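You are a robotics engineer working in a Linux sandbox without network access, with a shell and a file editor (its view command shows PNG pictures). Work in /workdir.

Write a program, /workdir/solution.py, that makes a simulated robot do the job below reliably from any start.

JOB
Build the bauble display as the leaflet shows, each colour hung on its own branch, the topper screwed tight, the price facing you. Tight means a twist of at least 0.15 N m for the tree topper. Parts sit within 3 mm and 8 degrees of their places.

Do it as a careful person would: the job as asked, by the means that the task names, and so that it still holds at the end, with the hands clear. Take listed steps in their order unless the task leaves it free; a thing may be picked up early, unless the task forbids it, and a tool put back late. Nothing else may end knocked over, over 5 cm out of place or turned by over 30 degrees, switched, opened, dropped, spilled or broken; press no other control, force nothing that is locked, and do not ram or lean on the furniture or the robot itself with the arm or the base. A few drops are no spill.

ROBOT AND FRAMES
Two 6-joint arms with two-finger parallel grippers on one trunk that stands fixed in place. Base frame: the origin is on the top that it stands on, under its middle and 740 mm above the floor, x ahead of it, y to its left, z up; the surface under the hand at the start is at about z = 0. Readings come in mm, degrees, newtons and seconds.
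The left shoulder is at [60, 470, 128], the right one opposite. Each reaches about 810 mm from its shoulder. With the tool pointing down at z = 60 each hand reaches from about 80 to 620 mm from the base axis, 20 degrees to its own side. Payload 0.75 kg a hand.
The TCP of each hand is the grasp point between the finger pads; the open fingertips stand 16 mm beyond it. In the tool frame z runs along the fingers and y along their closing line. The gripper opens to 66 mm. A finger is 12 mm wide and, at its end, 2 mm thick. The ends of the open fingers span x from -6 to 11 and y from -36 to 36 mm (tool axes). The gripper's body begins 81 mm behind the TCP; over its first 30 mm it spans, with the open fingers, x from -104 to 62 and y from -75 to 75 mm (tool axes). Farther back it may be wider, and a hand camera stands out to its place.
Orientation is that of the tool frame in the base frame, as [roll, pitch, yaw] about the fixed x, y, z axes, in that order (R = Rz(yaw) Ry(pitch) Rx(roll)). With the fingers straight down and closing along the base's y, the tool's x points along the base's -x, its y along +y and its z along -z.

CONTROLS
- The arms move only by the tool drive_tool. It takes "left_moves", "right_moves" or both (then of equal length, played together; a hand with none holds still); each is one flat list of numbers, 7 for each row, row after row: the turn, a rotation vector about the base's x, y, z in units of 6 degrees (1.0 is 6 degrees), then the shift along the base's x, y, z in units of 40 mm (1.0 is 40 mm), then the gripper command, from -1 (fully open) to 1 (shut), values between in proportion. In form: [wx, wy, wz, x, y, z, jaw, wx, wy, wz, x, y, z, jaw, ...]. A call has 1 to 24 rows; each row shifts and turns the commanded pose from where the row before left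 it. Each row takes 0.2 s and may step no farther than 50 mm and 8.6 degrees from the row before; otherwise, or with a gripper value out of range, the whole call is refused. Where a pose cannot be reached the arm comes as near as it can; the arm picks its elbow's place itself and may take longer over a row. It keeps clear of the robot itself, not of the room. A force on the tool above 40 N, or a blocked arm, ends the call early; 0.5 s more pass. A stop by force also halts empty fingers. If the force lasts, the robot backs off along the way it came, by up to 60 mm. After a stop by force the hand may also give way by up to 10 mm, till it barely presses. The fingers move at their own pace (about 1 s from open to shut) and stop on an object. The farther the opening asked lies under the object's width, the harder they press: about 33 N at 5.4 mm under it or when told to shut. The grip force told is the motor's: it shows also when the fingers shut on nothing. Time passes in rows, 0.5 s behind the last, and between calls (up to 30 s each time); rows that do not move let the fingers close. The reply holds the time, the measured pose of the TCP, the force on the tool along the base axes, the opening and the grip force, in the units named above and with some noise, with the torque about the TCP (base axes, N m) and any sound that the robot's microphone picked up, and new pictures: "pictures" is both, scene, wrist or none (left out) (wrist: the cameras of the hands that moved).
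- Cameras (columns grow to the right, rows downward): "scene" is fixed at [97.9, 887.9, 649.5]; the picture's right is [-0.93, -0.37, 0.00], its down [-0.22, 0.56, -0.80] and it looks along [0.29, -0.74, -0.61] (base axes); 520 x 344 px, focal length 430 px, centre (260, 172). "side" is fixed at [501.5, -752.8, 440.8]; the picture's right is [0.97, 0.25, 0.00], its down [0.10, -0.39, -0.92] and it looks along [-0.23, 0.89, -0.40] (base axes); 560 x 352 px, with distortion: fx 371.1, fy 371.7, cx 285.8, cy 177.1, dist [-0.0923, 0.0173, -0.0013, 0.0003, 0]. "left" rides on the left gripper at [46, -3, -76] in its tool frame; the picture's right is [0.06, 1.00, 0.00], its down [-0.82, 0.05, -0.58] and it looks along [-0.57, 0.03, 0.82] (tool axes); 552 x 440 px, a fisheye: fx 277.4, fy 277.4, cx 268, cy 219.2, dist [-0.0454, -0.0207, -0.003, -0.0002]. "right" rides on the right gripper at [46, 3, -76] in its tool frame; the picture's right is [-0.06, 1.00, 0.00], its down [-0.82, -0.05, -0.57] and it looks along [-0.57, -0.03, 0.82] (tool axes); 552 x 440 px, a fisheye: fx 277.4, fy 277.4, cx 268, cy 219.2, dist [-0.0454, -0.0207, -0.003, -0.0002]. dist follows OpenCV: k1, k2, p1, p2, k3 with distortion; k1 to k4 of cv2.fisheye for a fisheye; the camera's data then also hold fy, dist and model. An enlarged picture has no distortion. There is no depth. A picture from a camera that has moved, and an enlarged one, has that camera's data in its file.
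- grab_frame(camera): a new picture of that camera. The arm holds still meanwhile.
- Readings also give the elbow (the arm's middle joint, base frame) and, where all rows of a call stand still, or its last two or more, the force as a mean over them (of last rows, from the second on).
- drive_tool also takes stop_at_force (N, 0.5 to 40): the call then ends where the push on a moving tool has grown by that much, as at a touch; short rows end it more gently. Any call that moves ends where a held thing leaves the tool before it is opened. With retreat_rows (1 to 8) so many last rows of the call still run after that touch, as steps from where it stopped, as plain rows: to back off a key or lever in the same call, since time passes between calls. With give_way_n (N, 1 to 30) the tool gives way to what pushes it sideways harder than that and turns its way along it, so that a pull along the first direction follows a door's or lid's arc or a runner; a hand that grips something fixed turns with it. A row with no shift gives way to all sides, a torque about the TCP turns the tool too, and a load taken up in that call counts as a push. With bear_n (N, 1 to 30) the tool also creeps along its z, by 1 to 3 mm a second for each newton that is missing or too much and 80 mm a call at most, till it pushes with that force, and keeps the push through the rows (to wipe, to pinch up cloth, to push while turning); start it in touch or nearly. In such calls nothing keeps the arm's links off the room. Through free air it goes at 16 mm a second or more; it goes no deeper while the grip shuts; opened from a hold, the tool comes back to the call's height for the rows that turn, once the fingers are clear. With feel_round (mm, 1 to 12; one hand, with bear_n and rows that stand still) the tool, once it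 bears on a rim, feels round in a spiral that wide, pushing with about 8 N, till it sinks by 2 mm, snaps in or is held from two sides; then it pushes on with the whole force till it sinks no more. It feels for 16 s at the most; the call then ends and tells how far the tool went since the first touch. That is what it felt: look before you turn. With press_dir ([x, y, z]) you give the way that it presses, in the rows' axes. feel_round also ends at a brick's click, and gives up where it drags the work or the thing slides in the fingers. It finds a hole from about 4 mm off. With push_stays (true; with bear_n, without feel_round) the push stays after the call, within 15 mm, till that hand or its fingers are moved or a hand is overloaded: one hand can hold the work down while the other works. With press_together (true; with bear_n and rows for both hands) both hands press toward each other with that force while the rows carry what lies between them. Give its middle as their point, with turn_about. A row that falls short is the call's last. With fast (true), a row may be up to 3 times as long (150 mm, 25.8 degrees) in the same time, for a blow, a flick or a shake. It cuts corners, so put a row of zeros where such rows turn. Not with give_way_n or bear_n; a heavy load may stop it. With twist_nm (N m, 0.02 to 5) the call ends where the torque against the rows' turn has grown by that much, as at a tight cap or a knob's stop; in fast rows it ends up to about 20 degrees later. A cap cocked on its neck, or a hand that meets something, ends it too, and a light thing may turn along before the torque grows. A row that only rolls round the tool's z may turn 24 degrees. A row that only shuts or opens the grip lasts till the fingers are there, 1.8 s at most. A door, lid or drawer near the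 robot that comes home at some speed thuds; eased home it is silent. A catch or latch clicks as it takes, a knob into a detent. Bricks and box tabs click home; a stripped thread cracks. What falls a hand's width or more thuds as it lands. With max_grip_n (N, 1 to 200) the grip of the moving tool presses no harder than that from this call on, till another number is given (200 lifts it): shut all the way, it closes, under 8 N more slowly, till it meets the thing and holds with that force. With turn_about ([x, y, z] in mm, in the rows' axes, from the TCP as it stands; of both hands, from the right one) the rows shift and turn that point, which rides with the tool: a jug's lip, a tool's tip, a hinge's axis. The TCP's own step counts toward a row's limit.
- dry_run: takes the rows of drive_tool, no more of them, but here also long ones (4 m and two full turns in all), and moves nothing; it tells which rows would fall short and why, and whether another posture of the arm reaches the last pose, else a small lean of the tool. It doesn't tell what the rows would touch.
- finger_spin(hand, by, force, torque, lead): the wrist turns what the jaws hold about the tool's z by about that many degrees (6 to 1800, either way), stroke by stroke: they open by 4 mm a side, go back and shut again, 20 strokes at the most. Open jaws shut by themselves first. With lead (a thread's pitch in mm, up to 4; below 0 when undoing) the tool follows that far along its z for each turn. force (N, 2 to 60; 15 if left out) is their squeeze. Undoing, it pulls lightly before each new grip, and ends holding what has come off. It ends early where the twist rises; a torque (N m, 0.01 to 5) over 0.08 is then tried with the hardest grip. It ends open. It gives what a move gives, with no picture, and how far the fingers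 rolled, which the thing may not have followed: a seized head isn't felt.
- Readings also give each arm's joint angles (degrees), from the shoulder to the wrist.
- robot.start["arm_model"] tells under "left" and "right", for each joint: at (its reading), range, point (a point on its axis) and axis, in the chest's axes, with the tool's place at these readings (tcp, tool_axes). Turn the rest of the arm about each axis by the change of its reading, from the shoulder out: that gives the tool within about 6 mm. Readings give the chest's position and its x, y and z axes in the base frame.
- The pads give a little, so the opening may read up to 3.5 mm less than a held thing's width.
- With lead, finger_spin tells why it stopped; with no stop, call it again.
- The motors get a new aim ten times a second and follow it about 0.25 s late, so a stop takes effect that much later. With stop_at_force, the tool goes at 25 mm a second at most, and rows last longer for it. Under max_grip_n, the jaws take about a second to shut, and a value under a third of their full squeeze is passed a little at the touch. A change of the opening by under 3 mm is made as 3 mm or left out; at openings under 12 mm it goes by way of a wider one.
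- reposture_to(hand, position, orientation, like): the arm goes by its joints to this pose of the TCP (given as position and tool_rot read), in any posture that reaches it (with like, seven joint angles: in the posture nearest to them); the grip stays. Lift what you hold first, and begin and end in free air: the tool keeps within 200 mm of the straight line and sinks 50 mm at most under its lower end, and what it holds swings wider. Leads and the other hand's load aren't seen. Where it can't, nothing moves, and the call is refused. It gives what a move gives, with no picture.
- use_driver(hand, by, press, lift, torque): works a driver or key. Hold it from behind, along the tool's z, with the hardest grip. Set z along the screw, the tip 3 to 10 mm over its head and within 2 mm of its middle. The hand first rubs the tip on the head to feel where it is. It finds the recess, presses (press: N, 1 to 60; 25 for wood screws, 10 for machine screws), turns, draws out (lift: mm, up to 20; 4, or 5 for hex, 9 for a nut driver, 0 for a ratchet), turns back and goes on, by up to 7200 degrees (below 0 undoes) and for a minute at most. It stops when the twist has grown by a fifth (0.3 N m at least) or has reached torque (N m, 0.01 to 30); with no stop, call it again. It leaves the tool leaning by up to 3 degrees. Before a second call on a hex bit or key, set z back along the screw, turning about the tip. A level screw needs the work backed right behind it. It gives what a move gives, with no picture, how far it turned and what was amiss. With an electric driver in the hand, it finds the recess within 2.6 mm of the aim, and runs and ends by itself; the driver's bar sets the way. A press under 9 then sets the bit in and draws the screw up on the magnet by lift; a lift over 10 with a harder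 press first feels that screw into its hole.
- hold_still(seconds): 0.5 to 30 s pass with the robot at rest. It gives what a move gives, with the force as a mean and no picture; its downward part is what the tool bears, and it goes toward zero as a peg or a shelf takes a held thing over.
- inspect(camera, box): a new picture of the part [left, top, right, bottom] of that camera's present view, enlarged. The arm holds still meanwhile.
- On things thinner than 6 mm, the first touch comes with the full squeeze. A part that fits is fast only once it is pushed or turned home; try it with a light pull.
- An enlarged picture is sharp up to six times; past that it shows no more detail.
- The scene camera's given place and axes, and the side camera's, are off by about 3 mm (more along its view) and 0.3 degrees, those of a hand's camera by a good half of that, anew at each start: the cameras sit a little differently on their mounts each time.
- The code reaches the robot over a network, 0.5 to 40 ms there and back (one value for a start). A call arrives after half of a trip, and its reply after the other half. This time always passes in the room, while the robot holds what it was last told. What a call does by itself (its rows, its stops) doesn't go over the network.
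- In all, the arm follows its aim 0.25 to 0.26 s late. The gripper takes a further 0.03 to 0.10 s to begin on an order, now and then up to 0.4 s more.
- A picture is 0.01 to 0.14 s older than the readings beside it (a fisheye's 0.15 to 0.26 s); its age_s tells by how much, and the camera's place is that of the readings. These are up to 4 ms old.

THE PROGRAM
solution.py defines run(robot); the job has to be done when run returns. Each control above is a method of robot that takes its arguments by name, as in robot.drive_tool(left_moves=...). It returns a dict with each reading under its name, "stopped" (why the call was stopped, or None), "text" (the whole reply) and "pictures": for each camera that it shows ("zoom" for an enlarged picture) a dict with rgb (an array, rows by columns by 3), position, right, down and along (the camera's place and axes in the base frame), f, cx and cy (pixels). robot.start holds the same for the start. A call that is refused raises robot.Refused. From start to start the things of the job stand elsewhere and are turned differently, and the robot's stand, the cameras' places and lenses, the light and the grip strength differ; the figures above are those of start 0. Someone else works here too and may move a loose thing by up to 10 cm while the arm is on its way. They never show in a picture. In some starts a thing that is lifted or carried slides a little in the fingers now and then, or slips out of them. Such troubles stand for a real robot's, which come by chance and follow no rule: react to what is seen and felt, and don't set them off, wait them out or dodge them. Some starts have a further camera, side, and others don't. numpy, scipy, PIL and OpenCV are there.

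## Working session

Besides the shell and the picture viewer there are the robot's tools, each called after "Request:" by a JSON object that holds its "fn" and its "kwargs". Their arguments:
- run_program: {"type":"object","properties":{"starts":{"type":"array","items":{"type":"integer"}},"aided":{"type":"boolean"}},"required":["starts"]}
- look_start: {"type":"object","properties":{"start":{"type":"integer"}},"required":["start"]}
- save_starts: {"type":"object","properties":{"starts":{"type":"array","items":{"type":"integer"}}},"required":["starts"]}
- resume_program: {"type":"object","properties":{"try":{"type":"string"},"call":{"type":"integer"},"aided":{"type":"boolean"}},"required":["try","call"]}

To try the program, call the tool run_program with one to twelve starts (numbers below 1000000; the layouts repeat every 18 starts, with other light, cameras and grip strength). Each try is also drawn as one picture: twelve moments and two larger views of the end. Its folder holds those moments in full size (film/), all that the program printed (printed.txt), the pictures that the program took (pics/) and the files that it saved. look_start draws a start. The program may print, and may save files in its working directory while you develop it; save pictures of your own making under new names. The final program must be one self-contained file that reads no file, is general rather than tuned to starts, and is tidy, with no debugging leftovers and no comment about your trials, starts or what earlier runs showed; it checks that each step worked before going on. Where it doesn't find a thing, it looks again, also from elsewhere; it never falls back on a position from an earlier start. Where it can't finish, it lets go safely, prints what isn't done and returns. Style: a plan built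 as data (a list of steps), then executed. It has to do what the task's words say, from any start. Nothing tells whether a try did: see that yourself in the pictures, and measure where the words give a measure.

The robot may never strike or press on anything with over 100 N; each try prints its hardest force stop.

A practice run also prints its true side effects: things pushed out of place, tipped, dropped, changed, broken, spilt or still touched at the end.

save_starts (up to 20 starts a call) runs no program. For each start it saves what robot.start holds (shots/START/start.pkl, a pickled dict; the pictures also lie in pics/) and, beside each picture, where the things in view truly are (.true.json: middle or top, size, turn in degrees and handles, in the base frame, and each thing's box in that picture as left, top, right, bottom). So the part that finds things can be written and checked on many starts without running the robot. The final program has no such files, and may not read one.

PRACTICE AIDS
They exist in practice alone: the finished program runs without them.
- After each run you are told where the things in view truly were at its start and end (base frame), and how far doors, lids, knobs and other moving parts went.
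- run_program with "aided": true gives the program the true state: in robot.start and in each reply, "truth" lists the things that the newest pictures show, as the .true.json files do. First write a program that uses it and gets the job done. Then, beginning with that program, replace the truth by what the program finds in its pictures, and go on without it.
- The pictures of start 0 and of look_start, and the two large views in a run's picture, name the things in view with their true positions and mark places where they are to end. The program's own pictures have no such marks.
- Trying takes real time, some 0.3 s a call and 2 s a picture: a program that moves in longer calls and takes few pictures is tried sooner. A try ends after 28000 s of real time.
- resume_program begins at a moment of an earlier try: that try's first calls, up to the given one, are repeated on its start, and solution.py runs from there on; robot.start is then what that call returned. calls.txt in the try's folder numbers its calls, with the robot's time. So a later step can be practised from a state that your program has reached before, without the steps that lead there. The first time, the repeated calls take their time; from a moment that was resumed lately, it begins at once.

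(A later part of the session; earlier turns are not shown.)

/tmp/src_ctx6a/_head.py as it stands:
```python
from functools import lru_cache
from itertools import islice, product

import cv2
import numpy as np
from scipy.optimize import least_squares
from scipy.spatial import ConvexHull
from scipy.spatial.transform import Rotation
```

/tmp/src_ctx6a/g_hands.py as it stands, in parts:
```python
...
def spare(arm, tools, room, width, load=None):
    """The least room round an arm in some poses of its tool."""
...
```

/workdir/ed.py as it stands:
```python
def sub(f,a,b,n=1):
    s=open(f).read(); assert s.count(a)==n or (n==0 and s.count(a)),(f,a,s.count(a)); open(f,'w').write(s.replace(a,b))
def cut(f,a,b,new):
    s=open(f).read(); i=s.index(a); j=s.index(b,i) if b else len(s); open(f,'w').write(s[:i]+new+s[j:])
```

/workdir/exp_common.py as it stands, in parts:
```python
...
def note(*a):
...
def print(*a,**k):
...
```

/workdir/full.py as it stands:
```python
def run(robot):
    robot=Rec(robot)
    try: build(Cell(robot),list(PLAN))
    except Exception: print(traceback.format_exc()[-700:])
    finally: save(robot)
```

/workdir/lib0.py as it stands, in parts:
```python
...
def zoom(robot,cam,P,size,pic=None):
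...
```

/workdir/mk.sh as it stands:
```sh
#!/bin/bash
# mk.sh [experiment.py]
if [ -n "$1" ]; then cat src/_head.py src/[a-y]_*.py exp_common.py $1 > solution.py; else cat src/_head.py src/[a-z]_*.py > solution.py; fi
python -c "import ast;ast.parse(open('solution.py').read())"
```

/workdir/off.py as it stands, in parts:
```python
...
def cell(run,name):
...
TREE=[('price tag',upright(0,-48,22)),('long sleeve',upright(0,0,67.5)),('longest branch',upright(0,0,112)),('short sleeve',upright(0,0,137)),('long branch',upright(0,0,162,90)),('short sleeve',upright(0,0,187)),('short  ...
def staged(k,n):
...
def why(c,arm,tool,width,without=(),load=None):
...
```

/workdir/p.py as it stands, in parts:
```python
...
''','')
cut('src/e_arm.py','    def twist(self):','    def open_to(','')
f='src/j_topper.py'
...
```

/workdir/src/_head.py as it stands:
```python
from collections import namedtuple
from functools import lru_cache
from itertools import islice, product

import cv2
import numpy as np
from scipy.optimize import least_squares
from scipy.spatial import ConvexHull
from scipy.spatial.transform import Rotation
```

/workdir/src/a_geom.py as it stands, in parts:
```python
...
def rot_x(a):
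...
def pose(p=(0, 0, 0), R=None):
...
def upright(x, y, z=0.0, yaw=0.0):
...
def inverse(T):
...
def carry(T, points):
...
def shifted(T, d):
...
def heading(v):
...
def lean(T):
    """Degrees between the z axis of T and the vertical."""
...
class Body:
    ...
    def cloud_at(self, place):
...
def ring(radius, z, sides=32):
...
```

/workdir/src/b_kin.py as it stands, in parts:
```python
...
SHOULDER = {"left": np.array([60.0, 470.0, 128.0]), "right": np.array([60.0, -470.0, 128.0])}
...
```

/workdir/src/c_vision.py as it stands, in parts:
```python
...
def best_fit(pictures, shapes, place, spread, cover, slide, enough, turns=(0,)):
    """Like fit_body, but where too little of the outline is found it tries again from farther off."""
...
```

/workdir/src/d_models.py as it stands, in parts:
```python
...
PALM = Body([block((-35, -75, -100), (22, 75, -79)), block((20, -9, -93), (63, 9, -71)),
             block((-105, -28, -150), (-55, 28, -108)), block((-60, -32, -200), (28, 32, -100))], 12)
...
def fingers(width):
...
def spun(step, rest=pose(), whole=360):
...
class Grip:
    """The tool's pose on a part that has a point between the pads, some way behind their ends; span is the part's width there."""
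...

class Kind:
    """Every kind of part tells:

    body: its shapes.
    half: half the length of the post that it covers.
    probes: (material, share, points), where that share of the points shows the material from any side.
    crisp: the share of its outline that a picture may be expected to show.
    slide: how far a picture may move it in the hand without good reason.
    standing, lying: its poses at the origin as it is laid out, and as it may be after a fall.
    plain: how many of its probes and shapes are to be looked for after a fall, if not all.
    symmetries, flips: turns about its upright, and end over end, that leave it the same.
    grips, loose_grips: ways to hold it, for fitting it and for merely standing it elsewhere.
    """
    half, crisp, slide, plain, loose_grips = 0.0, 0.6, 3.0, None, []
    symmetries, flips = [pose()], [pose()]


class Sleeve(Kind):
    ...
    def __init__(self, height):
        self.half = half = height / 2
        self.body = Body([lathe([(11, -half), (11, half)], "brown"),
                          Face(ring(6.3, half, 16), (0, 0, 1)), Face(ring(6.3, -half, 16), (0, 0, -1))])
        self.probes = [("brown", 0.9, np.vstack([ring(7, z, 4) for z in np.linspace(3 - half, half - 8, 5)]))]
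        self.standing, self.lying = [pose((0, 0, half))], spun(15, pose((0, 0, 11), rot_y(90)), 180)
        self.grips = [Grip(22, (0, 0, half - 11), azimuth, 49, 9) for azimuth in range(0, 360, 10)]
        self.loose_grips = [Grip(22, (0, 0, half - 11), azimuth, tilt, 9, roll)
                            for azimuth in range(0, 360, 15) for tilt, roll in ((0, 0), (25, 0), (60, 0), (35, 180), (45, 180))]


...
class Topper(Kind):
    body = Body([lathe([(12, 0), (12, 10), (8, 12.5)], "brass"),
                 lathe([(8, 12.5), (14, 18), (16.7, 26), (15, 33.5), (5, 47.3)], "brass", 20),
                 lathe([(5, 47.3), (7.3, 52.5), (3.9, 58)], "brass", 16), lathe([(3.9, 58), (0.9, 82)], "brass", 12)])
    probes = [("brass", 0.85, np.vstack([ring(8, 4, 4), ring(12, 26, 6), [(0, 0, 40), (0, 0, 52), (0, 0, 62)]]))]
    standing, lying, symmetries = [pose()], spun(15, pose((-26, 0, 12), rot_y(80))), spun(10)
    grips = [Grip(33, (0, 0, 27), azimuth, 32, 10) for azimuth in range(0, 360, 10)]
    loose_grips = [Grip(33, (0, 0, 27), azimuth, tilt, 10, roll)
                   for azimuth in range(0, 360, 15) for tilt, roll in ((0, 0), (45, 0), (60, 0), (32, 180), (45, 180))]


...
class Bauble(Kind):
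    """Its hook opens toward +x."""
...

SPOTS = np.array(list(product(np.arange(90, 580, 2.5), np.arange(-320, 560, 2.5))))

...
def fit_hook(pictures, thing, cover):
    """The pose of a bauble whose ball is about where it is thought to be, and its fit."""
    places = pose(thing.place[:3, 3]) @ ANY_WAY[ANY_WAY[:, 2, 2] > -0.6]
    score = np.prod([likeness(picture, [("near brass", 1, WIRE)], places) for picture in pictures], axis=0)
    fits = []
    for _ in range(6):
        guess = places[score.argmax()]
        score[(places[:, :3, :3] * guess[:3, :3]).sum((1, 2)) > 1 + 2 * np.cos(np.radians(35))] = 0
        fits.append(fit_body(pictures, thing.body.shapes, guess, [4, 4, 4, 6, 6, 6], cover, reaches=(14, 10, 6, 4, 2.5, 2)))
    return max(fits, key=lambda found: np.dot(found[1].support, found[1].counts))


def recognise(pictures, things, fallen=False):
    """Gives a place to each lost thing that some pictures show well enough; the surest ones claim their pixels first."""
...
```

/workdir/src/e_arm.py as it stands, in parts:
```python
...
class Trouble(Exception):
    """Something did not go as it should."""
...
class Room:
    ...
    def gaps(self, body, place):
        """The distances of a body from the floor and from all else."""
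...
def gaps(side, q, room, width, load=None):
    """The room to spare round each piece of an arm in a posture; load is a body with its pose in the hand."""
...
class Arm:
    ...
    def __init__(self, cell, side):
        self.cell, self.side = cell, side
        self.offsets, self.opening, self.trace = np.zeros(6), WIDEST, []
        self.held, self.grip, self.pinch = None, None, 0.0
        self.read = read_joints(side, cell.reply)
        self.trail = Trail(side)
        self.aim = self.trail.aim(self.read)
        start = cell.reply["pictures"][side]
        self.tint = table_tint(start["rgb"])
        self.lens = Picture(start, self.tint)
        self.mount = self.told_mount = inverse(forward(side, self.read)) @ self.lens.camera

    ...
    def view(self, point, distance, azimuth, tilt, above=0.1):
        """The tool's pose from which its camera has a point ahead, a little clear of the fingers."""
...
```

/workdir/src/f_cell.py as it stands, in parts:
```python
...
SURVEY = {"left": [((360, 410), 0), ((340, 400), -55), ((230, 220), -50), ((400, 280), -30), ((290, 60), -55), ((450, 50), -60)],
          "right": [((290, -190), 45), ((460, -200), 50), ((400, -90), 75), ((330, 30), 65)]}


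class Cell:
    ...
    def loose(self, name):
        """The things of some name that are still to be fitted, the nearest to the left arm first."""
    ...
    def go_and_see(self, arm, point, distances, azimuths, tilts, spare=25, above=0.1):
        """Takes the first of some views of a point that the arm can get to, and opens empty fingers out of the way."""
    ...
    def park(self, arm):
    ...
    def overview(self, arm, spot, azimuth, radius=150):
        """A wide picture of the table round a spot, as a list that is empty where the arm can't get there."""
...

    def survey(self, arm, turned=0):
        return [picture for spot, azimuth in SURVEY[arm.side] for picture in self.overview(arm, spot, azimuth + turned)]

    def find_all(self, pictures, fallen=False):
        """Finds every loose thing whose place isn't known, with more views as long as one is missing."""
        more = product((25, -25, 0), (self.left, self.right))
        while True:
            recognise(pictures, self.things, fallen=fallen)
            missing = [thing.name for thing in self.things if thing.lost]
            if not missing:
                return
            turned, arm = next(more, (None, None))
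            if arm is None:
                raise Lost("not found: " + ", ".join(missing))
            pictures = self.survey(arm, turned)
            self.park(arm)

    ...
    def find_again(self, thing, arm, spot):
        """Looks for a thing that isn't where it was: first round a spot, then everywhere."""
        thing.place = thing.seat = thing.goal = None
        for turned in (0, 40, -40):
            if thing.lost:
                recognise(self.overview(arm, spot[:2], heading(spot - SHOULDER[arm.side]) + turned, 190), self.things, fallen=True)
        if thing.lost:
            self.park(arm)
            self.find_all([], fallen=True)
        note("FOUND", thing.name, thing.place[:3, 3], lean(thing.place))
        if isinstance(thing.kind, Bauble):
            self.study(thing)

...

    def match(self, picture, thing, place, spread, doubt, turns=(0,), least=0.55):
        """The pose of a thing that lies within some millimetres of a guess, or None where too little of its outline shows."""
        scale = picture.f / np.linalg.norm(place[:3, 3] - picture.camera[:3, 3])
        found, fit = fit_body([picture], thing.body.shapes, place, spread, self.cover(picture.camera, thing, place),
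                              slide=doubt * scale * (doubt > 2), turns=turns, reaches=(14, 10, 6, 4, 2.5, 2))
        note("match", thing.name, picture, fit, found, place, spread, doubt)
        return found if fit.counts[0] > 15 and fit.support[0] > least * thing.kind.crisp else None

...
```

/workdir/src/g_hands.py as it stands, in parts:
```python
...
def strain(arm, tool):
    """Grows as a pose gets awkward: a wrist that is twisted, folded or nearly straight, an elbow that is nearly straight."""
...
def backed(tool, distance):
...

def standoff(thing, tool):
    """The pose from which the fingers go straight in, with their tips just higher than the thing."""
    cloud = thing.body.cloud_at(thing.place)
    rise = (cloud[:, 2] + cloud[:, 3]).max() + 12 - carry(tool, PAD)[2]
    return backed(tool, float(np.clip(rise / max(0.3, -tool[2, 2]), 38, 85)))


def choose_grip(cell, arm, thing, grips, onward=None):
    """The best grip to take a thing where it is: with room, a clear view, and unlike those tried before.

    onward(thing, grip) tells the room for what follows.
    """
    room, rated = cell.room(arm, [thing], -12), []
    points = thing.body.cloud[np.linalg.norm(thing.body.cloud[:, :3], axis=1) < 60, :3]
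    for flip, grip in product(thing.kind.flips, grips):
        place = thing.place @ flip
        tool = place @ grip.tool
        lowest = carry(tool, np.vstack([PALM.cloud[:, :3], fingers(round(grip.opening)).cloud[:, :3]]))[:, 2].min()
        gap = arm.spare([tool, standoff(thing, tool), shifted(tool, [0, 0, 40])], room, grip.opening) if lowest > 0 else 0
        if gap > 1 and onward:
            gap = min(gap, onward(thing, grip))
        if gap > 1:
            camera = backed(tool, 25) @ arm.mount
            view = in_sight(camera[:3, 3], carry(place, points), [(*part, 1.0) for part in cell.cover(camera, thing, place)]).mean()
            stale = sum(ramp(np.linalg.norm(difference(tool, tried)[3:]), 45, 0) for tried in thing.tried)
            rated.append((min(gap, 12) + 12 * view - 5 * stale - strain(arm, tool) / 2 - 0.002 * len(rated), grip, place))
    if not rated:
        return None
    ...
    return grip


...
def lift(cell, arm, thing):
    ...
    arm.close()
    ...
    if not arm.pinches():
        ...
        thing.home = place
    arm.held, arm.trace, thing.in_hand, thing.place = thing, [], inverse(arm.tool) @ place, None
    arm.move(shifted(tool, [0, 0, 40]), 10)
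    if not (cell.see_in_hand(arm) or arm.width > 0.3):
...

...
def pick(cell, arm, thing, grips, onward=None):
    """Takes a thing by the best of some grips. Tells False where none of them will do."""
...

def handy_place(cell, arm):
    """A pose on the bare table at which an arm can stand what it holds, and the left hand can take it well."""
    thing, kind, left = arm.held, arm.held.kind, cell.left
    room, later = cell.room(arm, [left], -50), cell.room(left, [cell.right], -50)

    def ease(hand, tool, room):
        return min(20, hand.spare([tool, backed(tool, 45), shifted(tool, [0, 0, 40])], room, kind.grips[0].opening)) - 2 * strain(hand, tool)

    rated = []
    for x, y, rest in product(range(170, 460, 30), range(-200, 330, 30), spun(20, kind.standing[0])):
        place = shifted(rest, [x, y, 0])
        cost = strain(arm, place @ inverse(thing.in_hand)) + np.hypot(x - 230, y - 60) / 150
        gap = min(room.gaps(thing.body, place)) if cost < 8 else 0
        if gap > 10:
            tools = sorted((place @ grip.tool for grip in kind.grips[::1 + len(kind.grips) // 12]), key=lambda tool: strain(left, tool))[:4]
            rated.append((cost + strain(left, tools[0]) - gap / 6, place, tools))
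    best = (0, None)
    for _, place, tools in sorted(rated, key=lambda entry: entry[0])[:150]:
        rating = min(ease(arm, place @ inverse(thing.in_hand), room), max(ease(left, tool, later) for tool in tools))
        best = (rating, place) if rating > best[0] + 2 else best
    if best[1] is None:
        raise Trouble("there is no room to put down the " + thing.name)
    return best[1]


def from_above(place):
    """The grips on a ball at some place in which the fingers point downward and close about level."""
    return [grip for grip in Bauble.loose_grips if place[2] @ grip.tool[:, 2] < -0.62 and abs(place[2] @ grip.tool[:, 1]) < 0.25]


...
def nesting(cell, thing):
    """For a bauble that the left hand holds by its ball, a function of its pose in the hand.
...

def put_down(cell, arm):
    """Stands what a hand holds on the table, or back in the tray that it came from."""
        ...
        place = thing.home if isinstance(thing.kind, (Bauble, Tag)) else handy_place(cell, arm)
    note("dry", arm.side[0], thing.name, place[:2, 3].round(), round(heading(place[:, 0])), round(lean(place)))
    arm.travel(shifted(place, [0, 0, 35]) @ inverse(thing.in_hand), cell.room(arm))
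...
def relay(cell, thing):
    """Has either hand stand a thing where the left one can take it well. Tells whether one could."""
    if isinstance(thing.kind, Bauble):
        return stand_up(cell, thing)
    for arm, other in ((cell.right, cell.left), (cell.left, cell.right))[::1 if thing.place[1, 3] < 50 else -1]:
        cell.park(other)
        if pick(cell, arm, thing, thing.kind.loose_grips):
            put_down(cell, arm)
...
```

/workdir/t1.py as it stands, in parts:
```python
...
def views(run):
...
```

```bash
cd /workdir && export OMP_NUM_THREADS=1 OPENBLAS_NUM_THREADS=1; cut -c1-130 runs/043_start2248/notes.txt | head -24
```

```text
119 match long sleeve pic2 sup 0.83/252 [3.4 1.4 -0.2 -0.2 -0.2 1.8]
124 match long sleeve pic3 sup 0.86/264 [-0.2 0.3 0.1 0.0 0.0 0.4]
129 take long sleeve [-0.3 -0.1 1.4] 20.4
132 match long sleeve pic4 sup 0.99/164 [0.1 -0.1 0.0 -0.3 0.2 0.0]
133 DROP long sleeve [426.0 13.5 84.8]
135 TROUBLE the long sleeve has slipped out of the left hand
137 base in sup 0.74/141 [371.3 157.8] -128.4
143 view base pic6 sup 0.96/306 [-0.0 -0.3 0.3 -0.0 -0.0 -0.0]
146 match long sleeve pic7 sup 0.09/236 [-1.6 -3.7 3.0 0.0 2.3 0.0]
150 match long sleeve pic8 sup 0.09/222 [1.3 0.2 3.8 -1.4 1.3 0.0]
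155 match long sleeve pic9 sup 0.12/213 [-3.4 -0.9 1.0 -0.9 -6.6 -0.1]
155 MISS None
160 FOUND long sleeve [501.8 71.2 10.8] 90.0
162 TROUBLE there is no room to take the long sleeve
164 base in sup 0.74/141 [371.4 158.0] -127.1
167 view base pic12 sup 0.97/306 [-0.1 -0.0 0.1 0.0 0.0 0.0]
168 TROUBLE there is no room to take the long sleeve
170 base in sup 0.74/141 [371.4 157.8] -127.5
173 view base pic14 sup 0.97/306 [0.1 -0.1 0.2 -0.0 -0.0 0.0]
174 TROUBLE there is no room to take the long sleeve
176 base in sup 0.74/141 [371.3 157.9] -128.3
179 view base pic16 sup 0.96/306 [-0.1 0.0 0.2 -0.0 -0.0 -0.0]
180 TROUBLE there is no room to take the long sleeve
182 base in sup 0.76/141 [371.3 157.9] -127.5
```

View /workdir/runs/043_start2248/film.png

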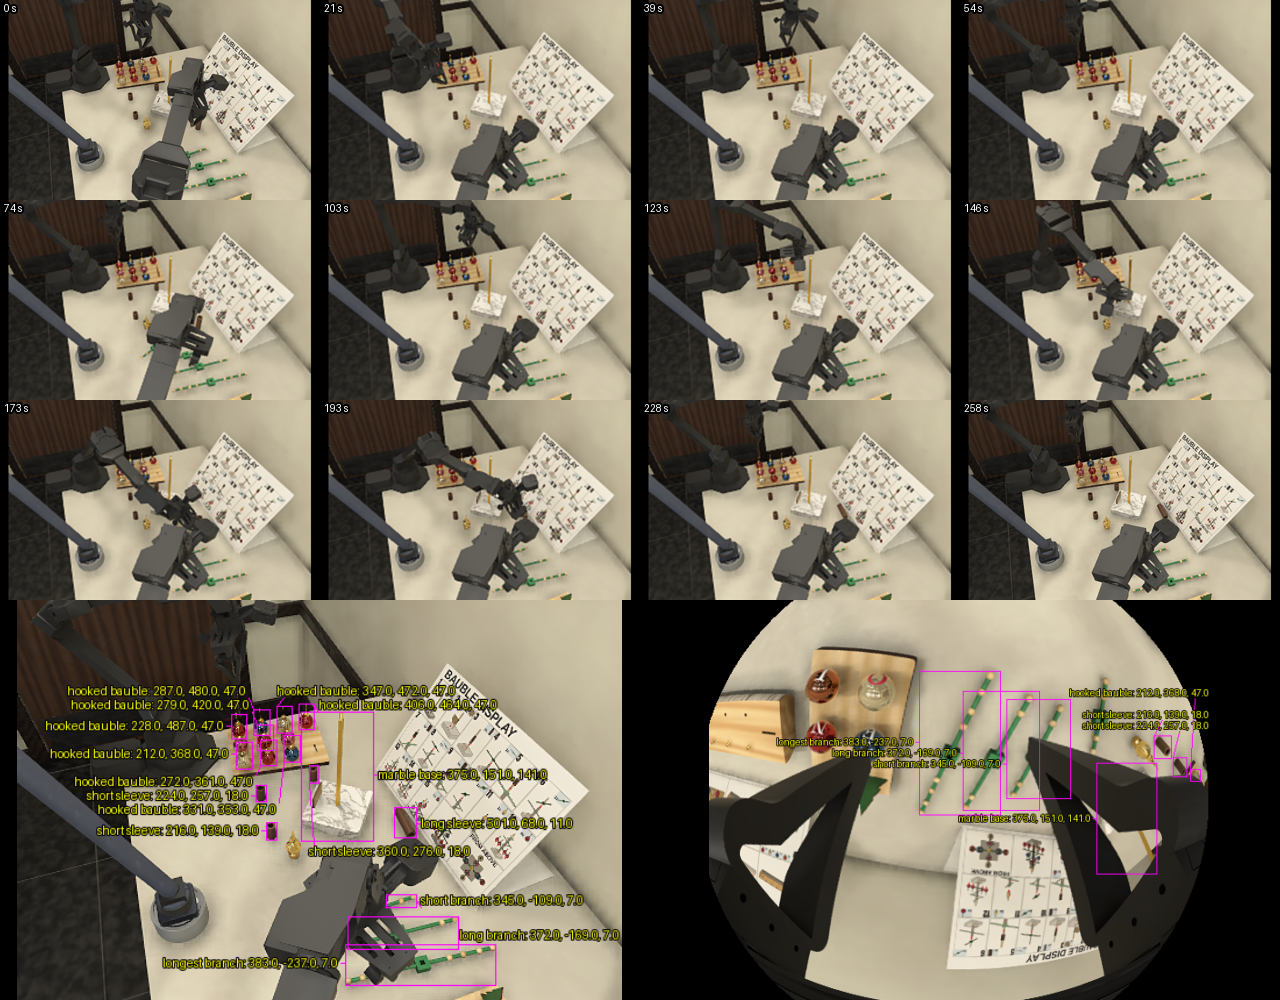

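```bash
cd /workdir && sed -i "1s/.*/RES=('040_start2786','s2'); UPTO=12; SEED=4/" drop.py && ./mk.sh drop.py && grep "mark s2$" runs/040_start2786/notes.txt
```

```text
157 == mark s2
```

Request:
{"fn": "resume_program", "kwargs": {"try": "040_start2786", "call": 157}}

```text
start 2786: the program ran to its end; ended at 407 s after 142 calls; force stops 0; side effects: none; picture: runs/044_start2786/film.png
truly, at the start (base frame, mm): marble base middle [359.0, 119.0, 141.0], turned -90.0 degrees; long sleeve middle [419.0, 18.0, 38.0], turned -65.0 degrees; longest branch middle [439.0, -246.0, 7.0], turned -2.0 degrees; hooked bauble middle [259.0, 470.0, 47.0], turned -87.0 degrees; hooked bauble middle [323.0, 414.0, 47.0], turned -87.0 degrees; hooked bauble middle [326.0, 354.0, 47.0], turned -87.0 degrees; hooked bauble middle [439.0, 481.0, 47.0], turned -87.0 degrees; short sleeve middle [185.0, 202.0, 18.0], turned -129.0 degrees; long branch middle [309.0, -175.0, 7.0], turned 5.0 degrees; hooked bauble middle [267.0, 351.0, 47.0], turned -87.0 degrees; hooked bauble middle [379.0, 478.0, 47.0], turned -87.0 degrees; short sleeve middle [177.0, 125.0, 18.0], turned -90.0 degrees; short branch middle [347.0, -105.0, 7.0], turned 1.0 degrees; hooked bauble middle [319.0, 474.0, 47.0], turned -87.0 degrees; hooked bauble middle [386.0, 358.0, 47.0], turned -87.0 degrees; short sleeve middle [261.0, 257.0, 18.0], turned -127.0 degrees
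truly, at the end (base frame, mm): marble base middle [359.0, 119.0, 141.0], turned -90.0 degrees; long sleeve middle [359.0, 120.0, 68.0], turned -90.0 degrees; longest branch middle [359.0, 119.0, 112.0], turned 89.0 degrees; hooked bauble middle [259.0, 470.0, 47.0], turned -87.0 degrees; hooked bauble middle [323.0, 414.0, 47.0], turned -87.0 degrees; hooked bauble middle [326.0, 354.0, 47.0], turned -87.0 degrees; hooked bauble middle [439.0, 481.0, 47.0], turned -87.0 degrees; short sleeve middle [158.0, 205.0, 11.0], turned -89.0 degrees; long branch middle [309.0, -175.0, 7.0], turned 5.0 degrees; hooked bauble middle [267.0, 351.0, 47.0], turned -87.0 degrees; hooked bauble middle [379.0, 478.0, 47.0], turned -87.0 degrees; short sleeve middle [177.0, 125.0, 18.0], turned -90.0 degrees; short branch middle [347.0, -105.0, 7.0], turned 1.0 degrees; hooked bauble middle [319.0, 474.0, 47.0], turned -87.0 degrees; hooked bauble middle [386.0, 358.0, 47.0], turned -87.0 degrees; short sleeve middle [216.0, 144.0, 11.0], turned 123.0 degrees
slide on the longest branch: the longest branch has slipped out of the right hand
slide on the first short sleeve: the short sleeve has slipped out of the left hand
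slide on the first short sleeve: there is no room to take the short sleeve
slide on the first short sleeve: there is no room to take the short sleeve
slide on the first short sleeve: there is no room to take the short sleeve
slide on the first short sleeve: there is no room to take the short sleeve
slide on the first short sleeve: there is no room to take the short sleeve
Stopped: it has gone wrong too often
Not done: slide on the first short sleeve
```

```bash
cd /workdir && export OMP_NUM_THREADS=1 OPENBLAS_NUM_THREADS=1; grep -E "DROP|FOUND" runs/044_start2786/notes.txt; sed -n '/mark s4/,$p' runs/044_start2786/notes.txt | cut -c1-130 | head -26
```

```text
176 DROP longest branch [171.0 -110.6 41.0]
189 FOUND longest branch [173.1 -111.2 7.3] 0.0
247 DROP short sleeve [296.0 224.9 117.3]
268 FOUND short sleeve [160.5 206.1 4.5] 88.9
227 == mark s4
233 match short sleeve pic14 sup 0.76/232 [0.9 2.3 0.0 0.3 0.4 -2.4]
238 match short sleeve pic15 sup 0.87/240 [-0.4 -0.5 0.3 -0.2 -0.2 -2.7]
243 take short sleeve [-0.3 -0.3 0.2] 20.9
246 match short sleeve pic16 sup 0.77/146 [-0.2 0.1 0.4 -0.1 0.1 -0.1]
247 DROP short sleeve [296.0 224.9 117.3]
249 TROUBLE the short sleeve has slipped out of the left hand
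252 base in sup 0.84/76 [359.7 110.7] -90.3
256 view base pic18 sup 0.93/247 [0.1 0.1 -0.2 -0.1 -0.0 -0.0]
259 match short sleeve pic19 sup 0.04/214 [1.2 -3.4 1.1 3.3 0.9 -0.1]
262 match short sleeve pic20 sup 0.04/127 [-1.3 -0.4 -1.0 0.3 -2.4 0.0]
265 match short sleeve pic21 sup 0.05/129 [-1.3 0.8 -1.2 -1.1 -1.9 0.1]
265 MISS None
268 FOUND short sleeve [160.5 206.1 4.5] 88.9
269 TROUBLE there is no room to take the short sleeve
272 base in sup 0.83/76 [359.6 110.7] -90.3
275 view base pic24 sup 0.93/244 [-0.3 -0.2 -0.1 -0.1 0.0 -0.0]
276 TROUBLE there is no room to take the short sleeve
279 base in sup 0.84/76 [359.7 110.7] -90.3
282 view base pic26 sup 0.93/245 [0.1 0.2 0.0 -0.1 0.0 0.0]
283 TROUBLE there is no room to take the short sleeve
286 base in sup 0.83/76 [359.6 110.6] -90.4
289 view base pic28 sup 0.93/246 [-0.1 -0.1 -0.0 -0.1 0.0 0.0]
290 TROUBLE there is no room to take the short sleeve
293 base in sup 0.83/76 [359.6 110.5] -90.0
296 view base pic30 sup 0.94/245 [0.1 0.0 0.1 -0.1 0.0 0.0]
```

```bash
cd /workdir && export OMP_NUM_THREADS=1 OPENBLAS_NUM_THREADS=1; ./mk.sh full.py; cat > t75.py <<'E'
# can a fallen part be taken and stood up?  t75.py N
from off import *
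import off,time
rng=np.random.default_rng(int(sys.argv[2]) if len(sys.argv)>2 else 0); res={}
for trial in range(int(sys.argv[1])):
    k=rng.integers(18); n=rng.choice([1,3,5,7,9]); c=staged(k,n); name=TREE[n][0]; t=c.loose(name)[0]; home=t.place; t.place=None; t.in_hand=pose()
    room=c.room(c.left,[c.right],-50); t.in_hand=None
    while True:
        xy=home[:2,3]+rng.random()*(c.base[:2,3]-home[:2,3])+rng.normal(0,70,2); pl=upright(*xy,0,rng.uniform(0,360))@t.kind.lying[0]
        if min(room.gaps(t.body,pl))>0 and xy[1]<300 and xy[0]>100: break
    t.place=pl; out='none'; t0=time.time()
    for arm,grips,tag in [(c.left,t.kind.grips,'direct')]+[(a,g,'relay%d'%i) for i,g in enumerate([t.kind.loose_grips,getattr(t.kind,'lying_grips',[])]) for a in (c.left,c.right)]:
        g=choose_grip(c,arm,t,grips)
        if g:
            out=tag
            if tag!='direct':
                arm.held,arm.grip,t.in_hand,t.place=t,g,inverse(g.tool),None
                try: p=handy_place(c,arm); out+=' up' if lean(p)<5 else ' flat'
                except Trouble: out+=' noplace'
            break
    res.setdefault(name,[]).append(out)
    if 'no' in out: print(k,n,name,xy.round(),round(heading(pl[:,2])),out)
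for n,r in res.items(): print(n,{o:r.count(o) for o in set(r)})
E
time python t75.py 60
```

```text
15 7 short sleeve [456. 187.] -67 none
11 9 topper [342. -28.] 12 none
13 7 short sleeve [317. 233.] 108 none
8 5 short sleeve [283. 253.] 112 none
4 3 short sleeve [350. 279.] -60 none
7 7 short sleeve [234. 178.] 121 none
10 1 long sleeve [431.  75.] 6 none
7 5 short sleeve [251. 100.] 32 none
10 1 long sleeve [381.  34.] -152 none
4 1 long sleeve [467. -40.] 130 none
12 5 short sleeve [272. 148.] 0 none
7 7 short sleeve [327.  13.] -64 none
0 9 topper [319.  42.] -9 none
7 5 short sleeve [271.  25.] -49 none
5 5 short sleeve [412. 239.] -67 none
3 3 short sleeve [267. 228.] -160 none
12 3 short sleeve [315. 216.] -102 none
6 5 short sleeve [299. 171.] -90 none
7 7 short sleeve [265. 173.] -173 none
14 5 short sleeve [360. 209.] 143 none
3 5 short sleeve [222. 154.] 82 none
9 7 short sleeve [272. 243.] -118 none
5 5 short sleeve [257. 254.] 93 none
5 1 long sleeve [372.  23.] -142 none
11 1 long sleeve [425. 101.] 78 none
3 5 short sleeve [285. 170.] -156 none
10 9 topper [235. 228.] -45 none
7 9 topper [268.  49.] 66 none
16 9 topper [409.  48.] -175 none
3 7 short sleeve [301. 162.] -86 none
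11 5 short sleeve [274. 191.] -88 none
7 1 long sleeve [426.  -1.] 154 none
10 7 short sleeve [240. 178.] -171 none
17 5 short sleeve [242. 168.] -143 none
14 9 topper [271. 108.] -86 none
7 9 topper [281. 184.] 12 none
short sleeve {'relay0 up': 9, 'none': 23, 'direct': 6}
topper {'direct': 2, 'relay0 up': 5, 'none': 7}
long sleeve {'relay0 up': 2, 'none': 6}
real	0m54.970s
user	0m54.262s
sys	0m0.334s
```

```bash
cd /workdir && export OMP_NUM_THREADS=1 OPENBLAS_NUM_THREADS=1; cp -r src src_ctx10b; python - <<'E'
from ed import *
f='src/d_models.py'
sub(f,'''    grips, loose_grips: ways to hold it, for fitting it and for merely standing it elsewhere.
    """
    half, crisp, slide, plain, loose_grips = 0.0, 0.6, 3.0, None, []''','''    grips, loose_grips, lying_grips: ways to hold it for fitting it, for standing it elsewhere, and for laying it elsewhere.
    """
    half, crisp, slide, plain, loose_grips, lying_grips = 0.0, 0.6, 3.0, None, [], []''')
sub(f,'''        self.loose_grips = [Grip(22, (0, 0, half - 11), azimuth, tilt, 9, roll)
                            for azimuth in range(0, 360, 15) for tilt, roll in ((0, 0), (25, 0), (60, 0), (35, 180), (45, 180))]
''','''        self.loose_grips = all_round(22, (0, 0, half - 11), 7, [(0, 0), (25, 0), (38, 0), (50, 0), (60, 0), (30, 180), (45, 180)])
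        self.lying_grips = all_round(22, (0, 0, half - 14), 4, product((30, 45, 60, 75, 90), (0, 180)))
        if height < 50:
            self.lying_grips += [Grip(height, (0, 0, 0), 0, tilt, 3, frame=pose(R=rot_x(90))) for tilt in range(0, 360, 15)]
''')
sub(f,'''        self.grips = [Grip(22, (0, 0, half - 11), azimuth, 49, 9) for azimuth in range(0, 360, 10)]''','''        self.grips = all_round(22, (0, 0, half - 11), 9, [(49, 0)])''')
sub(f,'''    grips = [Grip(33, (0, 0, 27), azimuth, 32, 10) for azimuth in range(0, 360, 10)]
    loose_grips = [Grip(33, (0, 0, 27), azimuth, tilt, 10, roll)
                   for azimuth in range(0, 360, 15) for tilt, roll in ((0, 0), (45, 0), (60, 0), (32, 180), (45, 180))]
''','''    grips = all_round(33, (0, 0, 27), 10, [(32, 0)])
    loose_grips = all_round(33, (0, 0, 27), 8, [(0, 0), (20, 0), (45, 0), (60, 0), (20, 180), (32, 180), (45, 180)])
    lying_grips = all_round(33, (0, 0, 27), 6, product(range(20, 145, 20), (0, 180)))
''')
sub(f,'''class Kind:
''','''def all_round(span, point, depth, attitudes):
    """Grips from every side of a round part, with some pairs of tilt and roll."""
    return [Grip(span, point, azimuth, tilt, depth, roll) for tilt, roll in attitudes for azimuth in range(0, 360, 10)]


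class Kind:
''')
f='src/g_hands.py'
cut(f,'def handy_place','def from_above','''def handy_place(cell, arm):
    """A pose on the bare table at which an arm can stand, or else lay, what it holds, and the left hand can take it well."""
    thing, kind, left = arm.held, arm.held.kind, cell.left
    room, later = cell.room(arm, [left], -50), cell.room(left, [cell.right], -50)

    def ease(hand, tool, room):
        return min(20, hand.spare([tool, backed(tool, 45), shifted(tool, [0, 0, 40])], room, kind.grips[0].opening)) - 2 * strain(hand, tool)

    for rest, grips in [(kind.standing[0], kind.grips)] + [(laid(arm), kind.loose_grips)] * bool(kind.lying_grips):
        if not over_table(rest @ inverse(thing.in_hand), arm.grip.opening, -3):
            continue
        grips, rated = [grip for grip in grips if over_table(rest @ grip.tool, grip.opening)], []
        for x, y, turned in product(range(170, 460, 30), range(-200, 330, 30), spun(20, rest)):
            place = shifted(turned, [x, y, 0])
            cost = strain(arm, place @ inverse(thing.in_hand)) + np.hypot(x - 230, y - 60) / 150
            gap = min(room.gaps(thing.body, place)) if cost < 8 else 0
            if gap > 10:
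                tools = sorted((place @ grip.tool for grip in grips[::1 + len(grips) // 12]), key=lambda tool: strain(left, tool))[:4]
                rated.append((cost + strain(left, tools[0]) - gap / 6, place, tools))
        best = (-8, None)
        for _, place, tools in sorted(rated, key=lambda entry: entry[0])[:150]:
            rating = min(ease(arm, place @ inverse(thing.in_hand), room), max(ease(left, tool, later) for tool in tools))
            best = (rating, place) if rating > best[0] + 2 else best
        if best[1] is not None:
            return best[1]
    raise Trouble("there is no room to put down the " + thing.name)


''')
E
git diff --no-index --stat src_ctx10b src | tail -1
```

```text
bash: git: command not found
```

```bash
cd /workdir && export OMP_NUM_THREADS=1 OPENBLAS_NUM_THREADS=1; python - <<'E'
from ed import *
f='src/g_hands.py'
cut(f,'def handy_place','def from_above','''def handy_place(cell, arm, rest, grips):
    """A pose on the bare table, or None, at which an arm can rest what it holds in some way, and the left hand can take it well."""
    thing, left, rated = arm.held, cell.left, []
    room, later = cell.room(arm, [left], -50), cell.room(left, [cell.right], -50)
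    grips = [grip for grip in grips if lowest(rest @ grip.tool, grip.opening) > 0]
    if not grips or lowest(rest @ inverse(thing.in_hand), arm.grip.opening) < -3:
        return None

    def ease(hand, tool, room):
        return min(20, hand.spare([tool, backed(tool, 45), shifted(tool, [0, 0, 40])], room, arm.grip.opening)) - 2 * strain(hand, tool)

    for x, y, turned in product(range(170, 460, 30), range(-200, 330, 30), spun(20, rest)):
        place = shifted(turned, [x, y, 0])
        cost = strain(arm, place @ inverse(thing.in_hand)) + np.hypot(x - 230, y - 60) / 150
        gap = min(room.gaps(thing.body, place)) if cost < 8 else 0
        if gap > 10:
            tools = sorted((place @ grip.tool for grip in grips[::1 + len(grips) // 12]), key=lambda tool: strain(left, tool))[:4]
            rated.append((cost + strain(left, tools[0]) - gap / 6, place, tools))
    best = (0, None)
    for _, place, tools in sorted(rated, key=lambda entry: entry[0])[:150]:
        rating = min(ease(arm, place @ inverse(thing.in_hand), room), max(ease(left, tool, later) for tool in tools))
        best = (rating, place) if rating > best[0] + 2 else best
    return best[1]


''')
sub(f,'''def standoff''','''def lowest(tool, opening):
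    """The height of the hand's lowest point."""
    return carry(tool, np.vstack([PALM.cloud[:, :3], fingers(round(opening)).cloud[:, :3]]))[:, 2].min()


def standoff''')
sub(f,'''        lowest = carry(tool, np.vstack([PALM.cloud[:, :3], fingers(round(grip.opening)).cloud[:, :3]]))[:, 2].min()
        gap = arm.spare([tool, standoff(thing, tool), shifted(tool, [0, 0, 40])], room, grip.opening) if lowest > 0 else 0
''','''        if lowest(tool, grip.opening) < 0:
            continue
        gap = arm.spare([tool, standoff(thing, tool), shifted(tool, [0, 0, 40])], room, grip.opening)
''')
cut(f,'def put_down','    note("dry"','''def resting_place(cell, arm):
    """Where to leave what a hand holds: in the tray that it came from, else standing on the table, else lying there as it lay."""
    thing, kind = arm.held, arm.held.kind
    if arm.grip in Bauble.loose_grips:
        return pose(thing.home[:3, 3], nesting(cell, thing)(thing.in_hand)[1][:3, :3])
    if isinstance(kind, (Bauble, Tag)):
        return thing.home
    for rest, grips in ((kind.standing[0], kind.grips), (pose(R=arm.taken[:3, :3]), kind.loose_grips)):
        cloud = kind.body.cloud_at(rest)
        place = handy_place(cell, arm, shifted(rest, [0, 0, -(cloud[:, 2] - cloud[:, 3]).min()]), grips)
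        if place is not None:
            return place
    raise Trouble("there is no room to put down the " + thing.name)


def put_down(cell, arm):
    thing, arm.held.goal, place = arm.held, None, resting_place(cell, arm)
''')
sub(f,'''    arm.held, arm.trace, thing.in_hand, thing.place = thing, [], inverse(arm.tool) @ place, None
''','''    arm.held, arm.taken, arm.trace = thing, place, []
    thing.in_hand, thing.place = inverse(arm.tool) @ place, None
''')
sub(f,'''    for arm, other in ((cell.right, cell.left), (cell.left, cell.right))[::1 if thing.place[1, 3] < 50 else -1]:
        cell.park(other)
        if pick(cell, arm, thing, thing.kind.loose_grips):''','''    hands = ((cell.right, cell.left), (cell.left, cell.right))[::1 if thing.place[1, 3] < 50 else -1]
    for grips, (arm, other) in product((thing.kind.loose_grips, thing.kind.lying_grips), hands):
        cell.park(other)
        if pick(cell, arm, thing, grips):''')
sub(f,'Has either hand stand a thing','Has either hand put a thing')
sub('src/e_arm.py','self.held, self.grip, self.pinch = None, None, 0.0','self.held, self.grip, self.taken, self.pinch = None, None, pose(), 0.0')
sub('t75.py',"arm.held,arm.grip,t.in_hand,t.place=t,g,inverse(g.tool),None","arm.held,arm.grip,t.in_hand,arm.taken,t.place=t,g,inverse(g.tool),t.place,None")
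sub('t75.py','handy_place','resting_place')
E
./mk.sh full.py; time python t75.py 60
```

```text
15 7 short sleeve [456. 187.] -67 none
10 1 long sleeve [431.  75.] 6 none
7 5 short sleeve [251. 100.] 32 none
7 7 short sleeve [327.  13.] -64 none
17 7 short sleeve [408. 237.] 55 none
14 5 short sleeve [360. 209.] 143 none
11 1 long sleeve [425. 101.] 78 none
3 5 short sleeve [285. 170.] -156 none
3 7 short sleeve [301. 162.] -86 none
11 5 short sleeve [274. 191.] -88 relay1 noplace
14 9 topper [271. 108.] -86 none
short sleeve {'relay1 flat': 17, 'direct': 6, 'relay1 up': 1, 'none': 7, 'relay1 noplace': 1, 'relay0 up': 6}
topper {'none': 1, 'relay1 flat': 5, 'direct': 2, 'relay0 up': 6}
long sleeve {'none': 2, 'relay1 flat': 3, 'relay1 up': 1, 'relay0 up': 2}
real	2m3.523s
user	2m3.236s
sys	0m0.260s
```

```bash
cd /workdir && export OMP_NUM_THREADS=1 OPENBLAS_NUM_THREADS=1; cat > t76.py <<'E'
from off import *
c=cell('044_start2786','s4'); ts=c.loose('short sleeve'); print([t.place[:3,3] for t in ts])
ts[0].place=pose((160.5,206.1,4.5),rot_x(89))
for t in ts:
    print([[choose_grip(c,a,t,g) is not None for a in (c.left,c.right)] for g in (t.kind.grips,t.kind.loose_grips,t.kind.lying_grips)])
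    for g in t.kind.loose_grips[:36:6]: print('  ',why(c,c.left,t.place@g.tool,40,[t]),c.left.spare([t.place@g.tool],c.room(c.left,[t],-12),40))
E
python t76.py
```

```text
[array([264.9, 260.5,  17.6]), array([188.8, 204.5,  17.6]), array([181.4, 127.2,  17.9])]
[[False, False], [False, False], [True, False]]
   unreachable -99.0
   unreachable -99.0
   unreachable -99.0
   unreachable -99.0
   unreachable -99.0
   unreachable -99.0
[[True, True], [True, True], [True, True]]
   [('short sleeve5/f', np.float64(14.6)), ('longest branch0/p', 35.0)] 14.619260875343441
   [('short sleeve5/f', np.float64(4.1)), ('longest branch0/p', 35.0)] 4.112302384349508
   unreachable -99.0
   [('short sleeve5/f', np.float64(14.5)), ('longest branch0/p', 35.0)] 14.540471844227518
   [('short sleeve5/f', np.float64(4.1)), ('longest branch0/p', 35.0)] 4.112302384349519
   [('short sleeve5/f', np.float64(4.4)), ('longest branch0/p', 35.0)] 4.354177032834745
[[True, False], [True, True], [True, True]]
   [('topper8/p', np.float64(25.9)), ('longest branch0/p', 35.0)] 25.918433222917642
   [('topper8/p', np.float64(25.9)), ('short sleeve5/f', np.float64(34.0))] 25.9184332229177
   [('topper8/p', np.float64(26.4)), ('longest branch0/p', 35.0)] -3.592303609460714
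   [('topper8/p', np.float64(25.9)), ('longest branch0/p', 35.0)] 25.918433222917777
   [('topper8/p', np.float64(25.9)), ('short sleeve5/f', np.float64(34.6))] 25.91843322291775
   [('longest branch0/p', 35.0), ('long branch1/p', 35.0)] 29.847456288756323
```

```bash
cd /workdir && export OMP_NUM_THREADS=1 OPENBLAS_NUM_THREADS=1; python - <<'E'
from ed import *
f='src/f_cell.py'
cut(f,'''        if isinstance(thing.kind, Bauble):
            self.study(thing)''','    def match','''        if isinstance(thing.kind, Bauble) or lean(thing.place) > 3:
            self.study(thing)

    def study(self, thing):
        """Finds how high a thing lies and how it is turned, which may be any way, from two close views."""
        arm, centre, pictures = self.left, thing.place[:3, 3], []
        for turned in (20, -20):
            azimuths = heading(centre - SHOULDER["left"]) + turned * np.array([1, 2, 3, 0.4])
            if self.go_and_see(arm, centre, (200, 250, 300, 360), azimuths, (0, 20), 12, 0.25):
                pictures.append(arm.zoom(centre + np.vstack([ring(70, -15, 8), ring(40, 60, 8)]), 5))
        cover = [part for picture in pictures for part in self.cover(picture.camera, thing, thing.place)]
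        if pictures and isinstance(thing.kind, Bauble):
            thing.place = fit_hook(pictures, thing, cover)
        elif pictures:
            thing.place = best_fit(pictures, thing.body.shapes, thing.place, [6, 6, 8, 3, 3, 10], cover, 40, 0.75)[0]
        note("study", pictures, thing.place[:3, 3], lean(thing.place))

''')
f='src/d_models.py'
sub(f,'is about where it is thought to be, and its fit."""','is about where it is thought to be."""')
sub(f,'''found[1].counts))


def recognise''','''found[1].counts))[0]


def recognise''')
E
sed -i "1s/.*/RES=('040_start2786','s4'); UPTO=12; SEED=5/" drop.py && ./mk.sh drop.py && grep "mark s4$" runs/040_start2786/notes.txt
```

```text
226 == mark s4
```

Request:
{"fn": "resume_program", "kwargs": {"try": "040_start2786", "call": 226}}

```text
start 2786: the program ran to its end; ended at 1028 s after 534 calls; force stops 0; side effects: none; picture: runs/045_start2786/film.png
truly, at the start (base frame, mm): marble base middle [359.0, 119.0, 141.0], turned -90.0 degrees; long sleeve middle [419.0, 18.0, 38.0], turned -65.0 degrees; longest branch middle [439.0, -246.0, 7.0], turned -2.0 degrees; hooked bauble middle [259.0, 470.0, 47.0], turned -87.0 degrees; hooked bauble middle [323.0, 414.0, 47.0], turned -87.0 degrees; hooked bauble middle [326.0, 354.0, 47.0], turned -87.0 degrees; hooked bauble middle [439.0, 481.0, 47.0], turned -87.0 degrees; short sleeve middle [185.0, 202.0, 18.0], turned -129.0 degrees; long branch middle [309.0, -175.0, 7.0], turned 5.0 degrees; hooked bauble middle [267.0, 351.0, 47.0], turned -87.0 degrees; hooked bauble middle [379.0, 478.0, 47.0], turned -87.0 degrees; short sleeve middle [177.0, 125.0, 18.0], turned -90.0 degrees; short branch middle [347.0, -105.0, 7.0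], turned 1.0 degrees; hooked bauble middle [319.0, 474.0, 47.0], turned -87.0 degrees; hooked bauble middle [386.0, 358.0, 47.0], turned -87.0 degrees; short sleeve middle [261.0, 257.0, 18.0], turned -127.0 degrees
truly, at the end (base frame, mm): marble base middle [359.0, 119.0, 141.0], turned -90.0 degrees; long sleeve middle [359.0, 120.0, 68.0], turned -90.0 degrees; longest branch middle [359.0, 119.0, 112.0], turned 90.0 degrees; hooked bauble middle [259.0, 470.0, 47.0], turned -87.0 degrees; hooked bauble middle [323.0, 414.0, 47.0], turned -87.0 degrees; hooked bauble middle [326.0, 354.0, 47.0], turned -87.0 degrees; hooked bauble middle [439.0, 481.0, 47.0], turned -87.0 degrees; short sleeve middle [78.0, 294.0, 11.0], turned -118.0 degrees; long branch middle [359.0, 119.0, 162.0], turned 0.0 degrees; hooked bauble middle [267.0, 351.0, 47.0], turned -87.0 degrees; hooked bauble middle [379.0, 478.0, 47.0], turned -87.0 degrees; short sleeve middle [177.0, 125.0, 18.0], turned -90.0 degrees; short branch middle [347.0, -105.0, 7.0], turned 1.0 degrees; hooked bauble middle [319.0, 474.0, 47.0], turned -87.0 degrees; hooked bauble middle [386.0, 358.0, 47.0], turned -87.0 degrees; short sleeve middle [359.0, 120.0, 137.0], turned -162.0 degrees
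slide on the first short sleeve: the short sleeve has slipped out of the left hand
slide on the long branch, crosswise: the long branch has slipped out of the right hand
slide on the second short sleeve: the short sleeve has slipped out of the left hand
slide on the second short sleeve: not found: short sleeve
slide on the second short sleeve: not found: short sleeve
Stopped: it has gone wrong too often
Not done: slide on the second short sleeve
```

```bash
cd /workdir && export OMP_NUM_THREADS=1 OPENBLAS_NUM_THREADS=1; grep -E "DROP|FOUND|study|dry|take|BLOCK|mark|stud|down -25" runs/045_start2786/notes.txt | cut -c1-110; ./mk.sh full.py; cat > t77.py <<'E'
from off import *
for k,n in ((14,9),(3,9)):
  c=staged(k,n)
  for a in (c.left,c.right):
    room=c.room(a,floor=95)
    for spot in [(100,290),(110,120),(120,-130),(180,500),(500,220),(480,480)]:
        print(k,a.side,spot,[az for az in range(-180,180,30) if any(a.spare([a.view(np.array([*spot,20.]),d,az,t,0.28)],room,66)>20 for d in (340,300,380) for t in (0,12))])
E
python t77.py
```

```text
243 take short sleeve [0.4 -1.3 0.0] 20.9
249 DROP short sleeve [377.8 156.5 299.5]
270 FOUND short sleeve [490.0 193.7 7.1] 90.5
278 study pic11,12 [487.7 194.2 10.0] 88.7
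294 take short sleeve [0.3 -0.8 1.8] 20.5
297 dry l short sleeve [200.0 280.0] 153 89
328 take short sleeve [-0.7 4.2 -1.5] 21.1
343 stud [-0.2 0.4 0.3] [0.2 -0.7 -8.4] [10.5 -7.1 6.5]
344 down -25.0 0 [0.0 -1.0 1.0 -0.2 -0.4 -0.2] [2.2 -1.6 8.0] None
352 == mark s5
364 FOUND long branch [392.2 -210.7 7.0] 0.0
377 take long branch [-1.2 0.2 1.1] 5.6
380 dry r long branch [260.0 -200.0] -60 0
381 DROP long branch [339.5 -207.1 42.7]
427 FOUND long branch [350.4 -173.6 3.8] 0.8
441 take long branch [0.5 0.2 1.8] 23.4
444 dry r long branch [170.0 -200.0] 80 0
468 take long branch [0.9 0.1 -0.6] 23.2
483 stud [-0.3 -0.2 -0.1] [0.1 0.0 -9.5] [7.3 -15.4 6.5]
484 down -25.0 0 [-0.2 0.1 1.5 -0.1 -0.1 -0.0] [6.0 -14.5 5.9] None
491 == mark s6
506 take short sleeve [-0.5 0.5 -0.3] 20.9
510 DROP short sleeve [192.8 234.7 84.9]
14 left (100, 290) [-180, -150, -120, -90, -60, -30, 0, 30, 60, 150]
14 left (110, 120) [-180, -150, -120, -90, -60, -30, 120, 150]
14 left (120, -130) [-120]
14 left (180, 500) [-120, -90, -60, -30, 0, 30, 60, 90, 120, 150]
14 left (500, 220) [-120, -90, -60, -30, 0, 30, 60]
14 left (480, 480) [-150, -120, -90, -60, -30, 0, 30, 60, 90, 120, 150]
14 right (100, 290) []
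14 right (110, 120) [120]
14 right (120, -130) [-180, -150, 30, 60, 90, 120, 150]
14 right (180, 500) []
14 right (500, 220) []
14 right (480, 480) []
3 left (100, 290) [-180, -150, -120, -90, -60, -30, 0, 30, 60, 150]
3 left (110, 120) [-180, -150, -120, -90, -60, -30, 120, 150]
3 left (120, -130) [-120]
3 left (180, 500) [-120, -90, -60, -30, 0, 30, 60, 90, 120, 150]
3 left (500, 220) [-120, -90, -60, -30]
3 left (480, 480) [-150, -120, -90, -60, -30, 0, 30, 60, 90, 120, 150]
3 right (100, 290) []
3 right (110, 120) [120]
3 right (120, -130) [-180, -150, 30, 60, 90, 120, 150]
3 right (180, 500) []
3 right (500, 220) []
3 right (480, 480) []
```

```bash
cd /workdir && export OMP_NUM_THREADS=1 OPENBLAS_NUM_THREADS=1; python - <<'E'
from ed import *
f='src/f_cell.py'
sub(f,'''((400, -90), 75), ((330, 30), 65)]}
''','''((400, -90), 75), ((330, 30), 65)]}
FRINGE = {"left": [((110, 120), -90), ((100, 290), -90), ((180, 500), 0)], "right": [((120, -130), 90)]}
''')
sub(f,'''    def survey(self, arm, turned=0):
        return [picture for spot, azimuth in SURVEY[arm.side] for picture in self.overview(arm, spot, azimuth + turned)]
''','''    def survey(self, arm, turned=0, fringe=False):
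        views = SURVEY[arm.side] + (FRINGE[arm.side] if fringe else [])
        return [picture for spot, azimuth in views for picture in self.overview(arm, spot, azimuth + turned)]
''')
sub(f,'pictures = self.survey(arm, turned)','pictures = self.survey(arm, turned, fallen)')
sub('src/d_models.py','np.arange(90, 580, 2.5)','np.arange(30, 580, 2.5)')
E
sed -i "1s/.*/RES=('045_start2786','s6'); UPTO=12; SEED=6/" drop.py && ./mk.sh drop.py; grep "mark s6$" runs/045_start2786/notes.txt
```

```text
491 == mark s6
```

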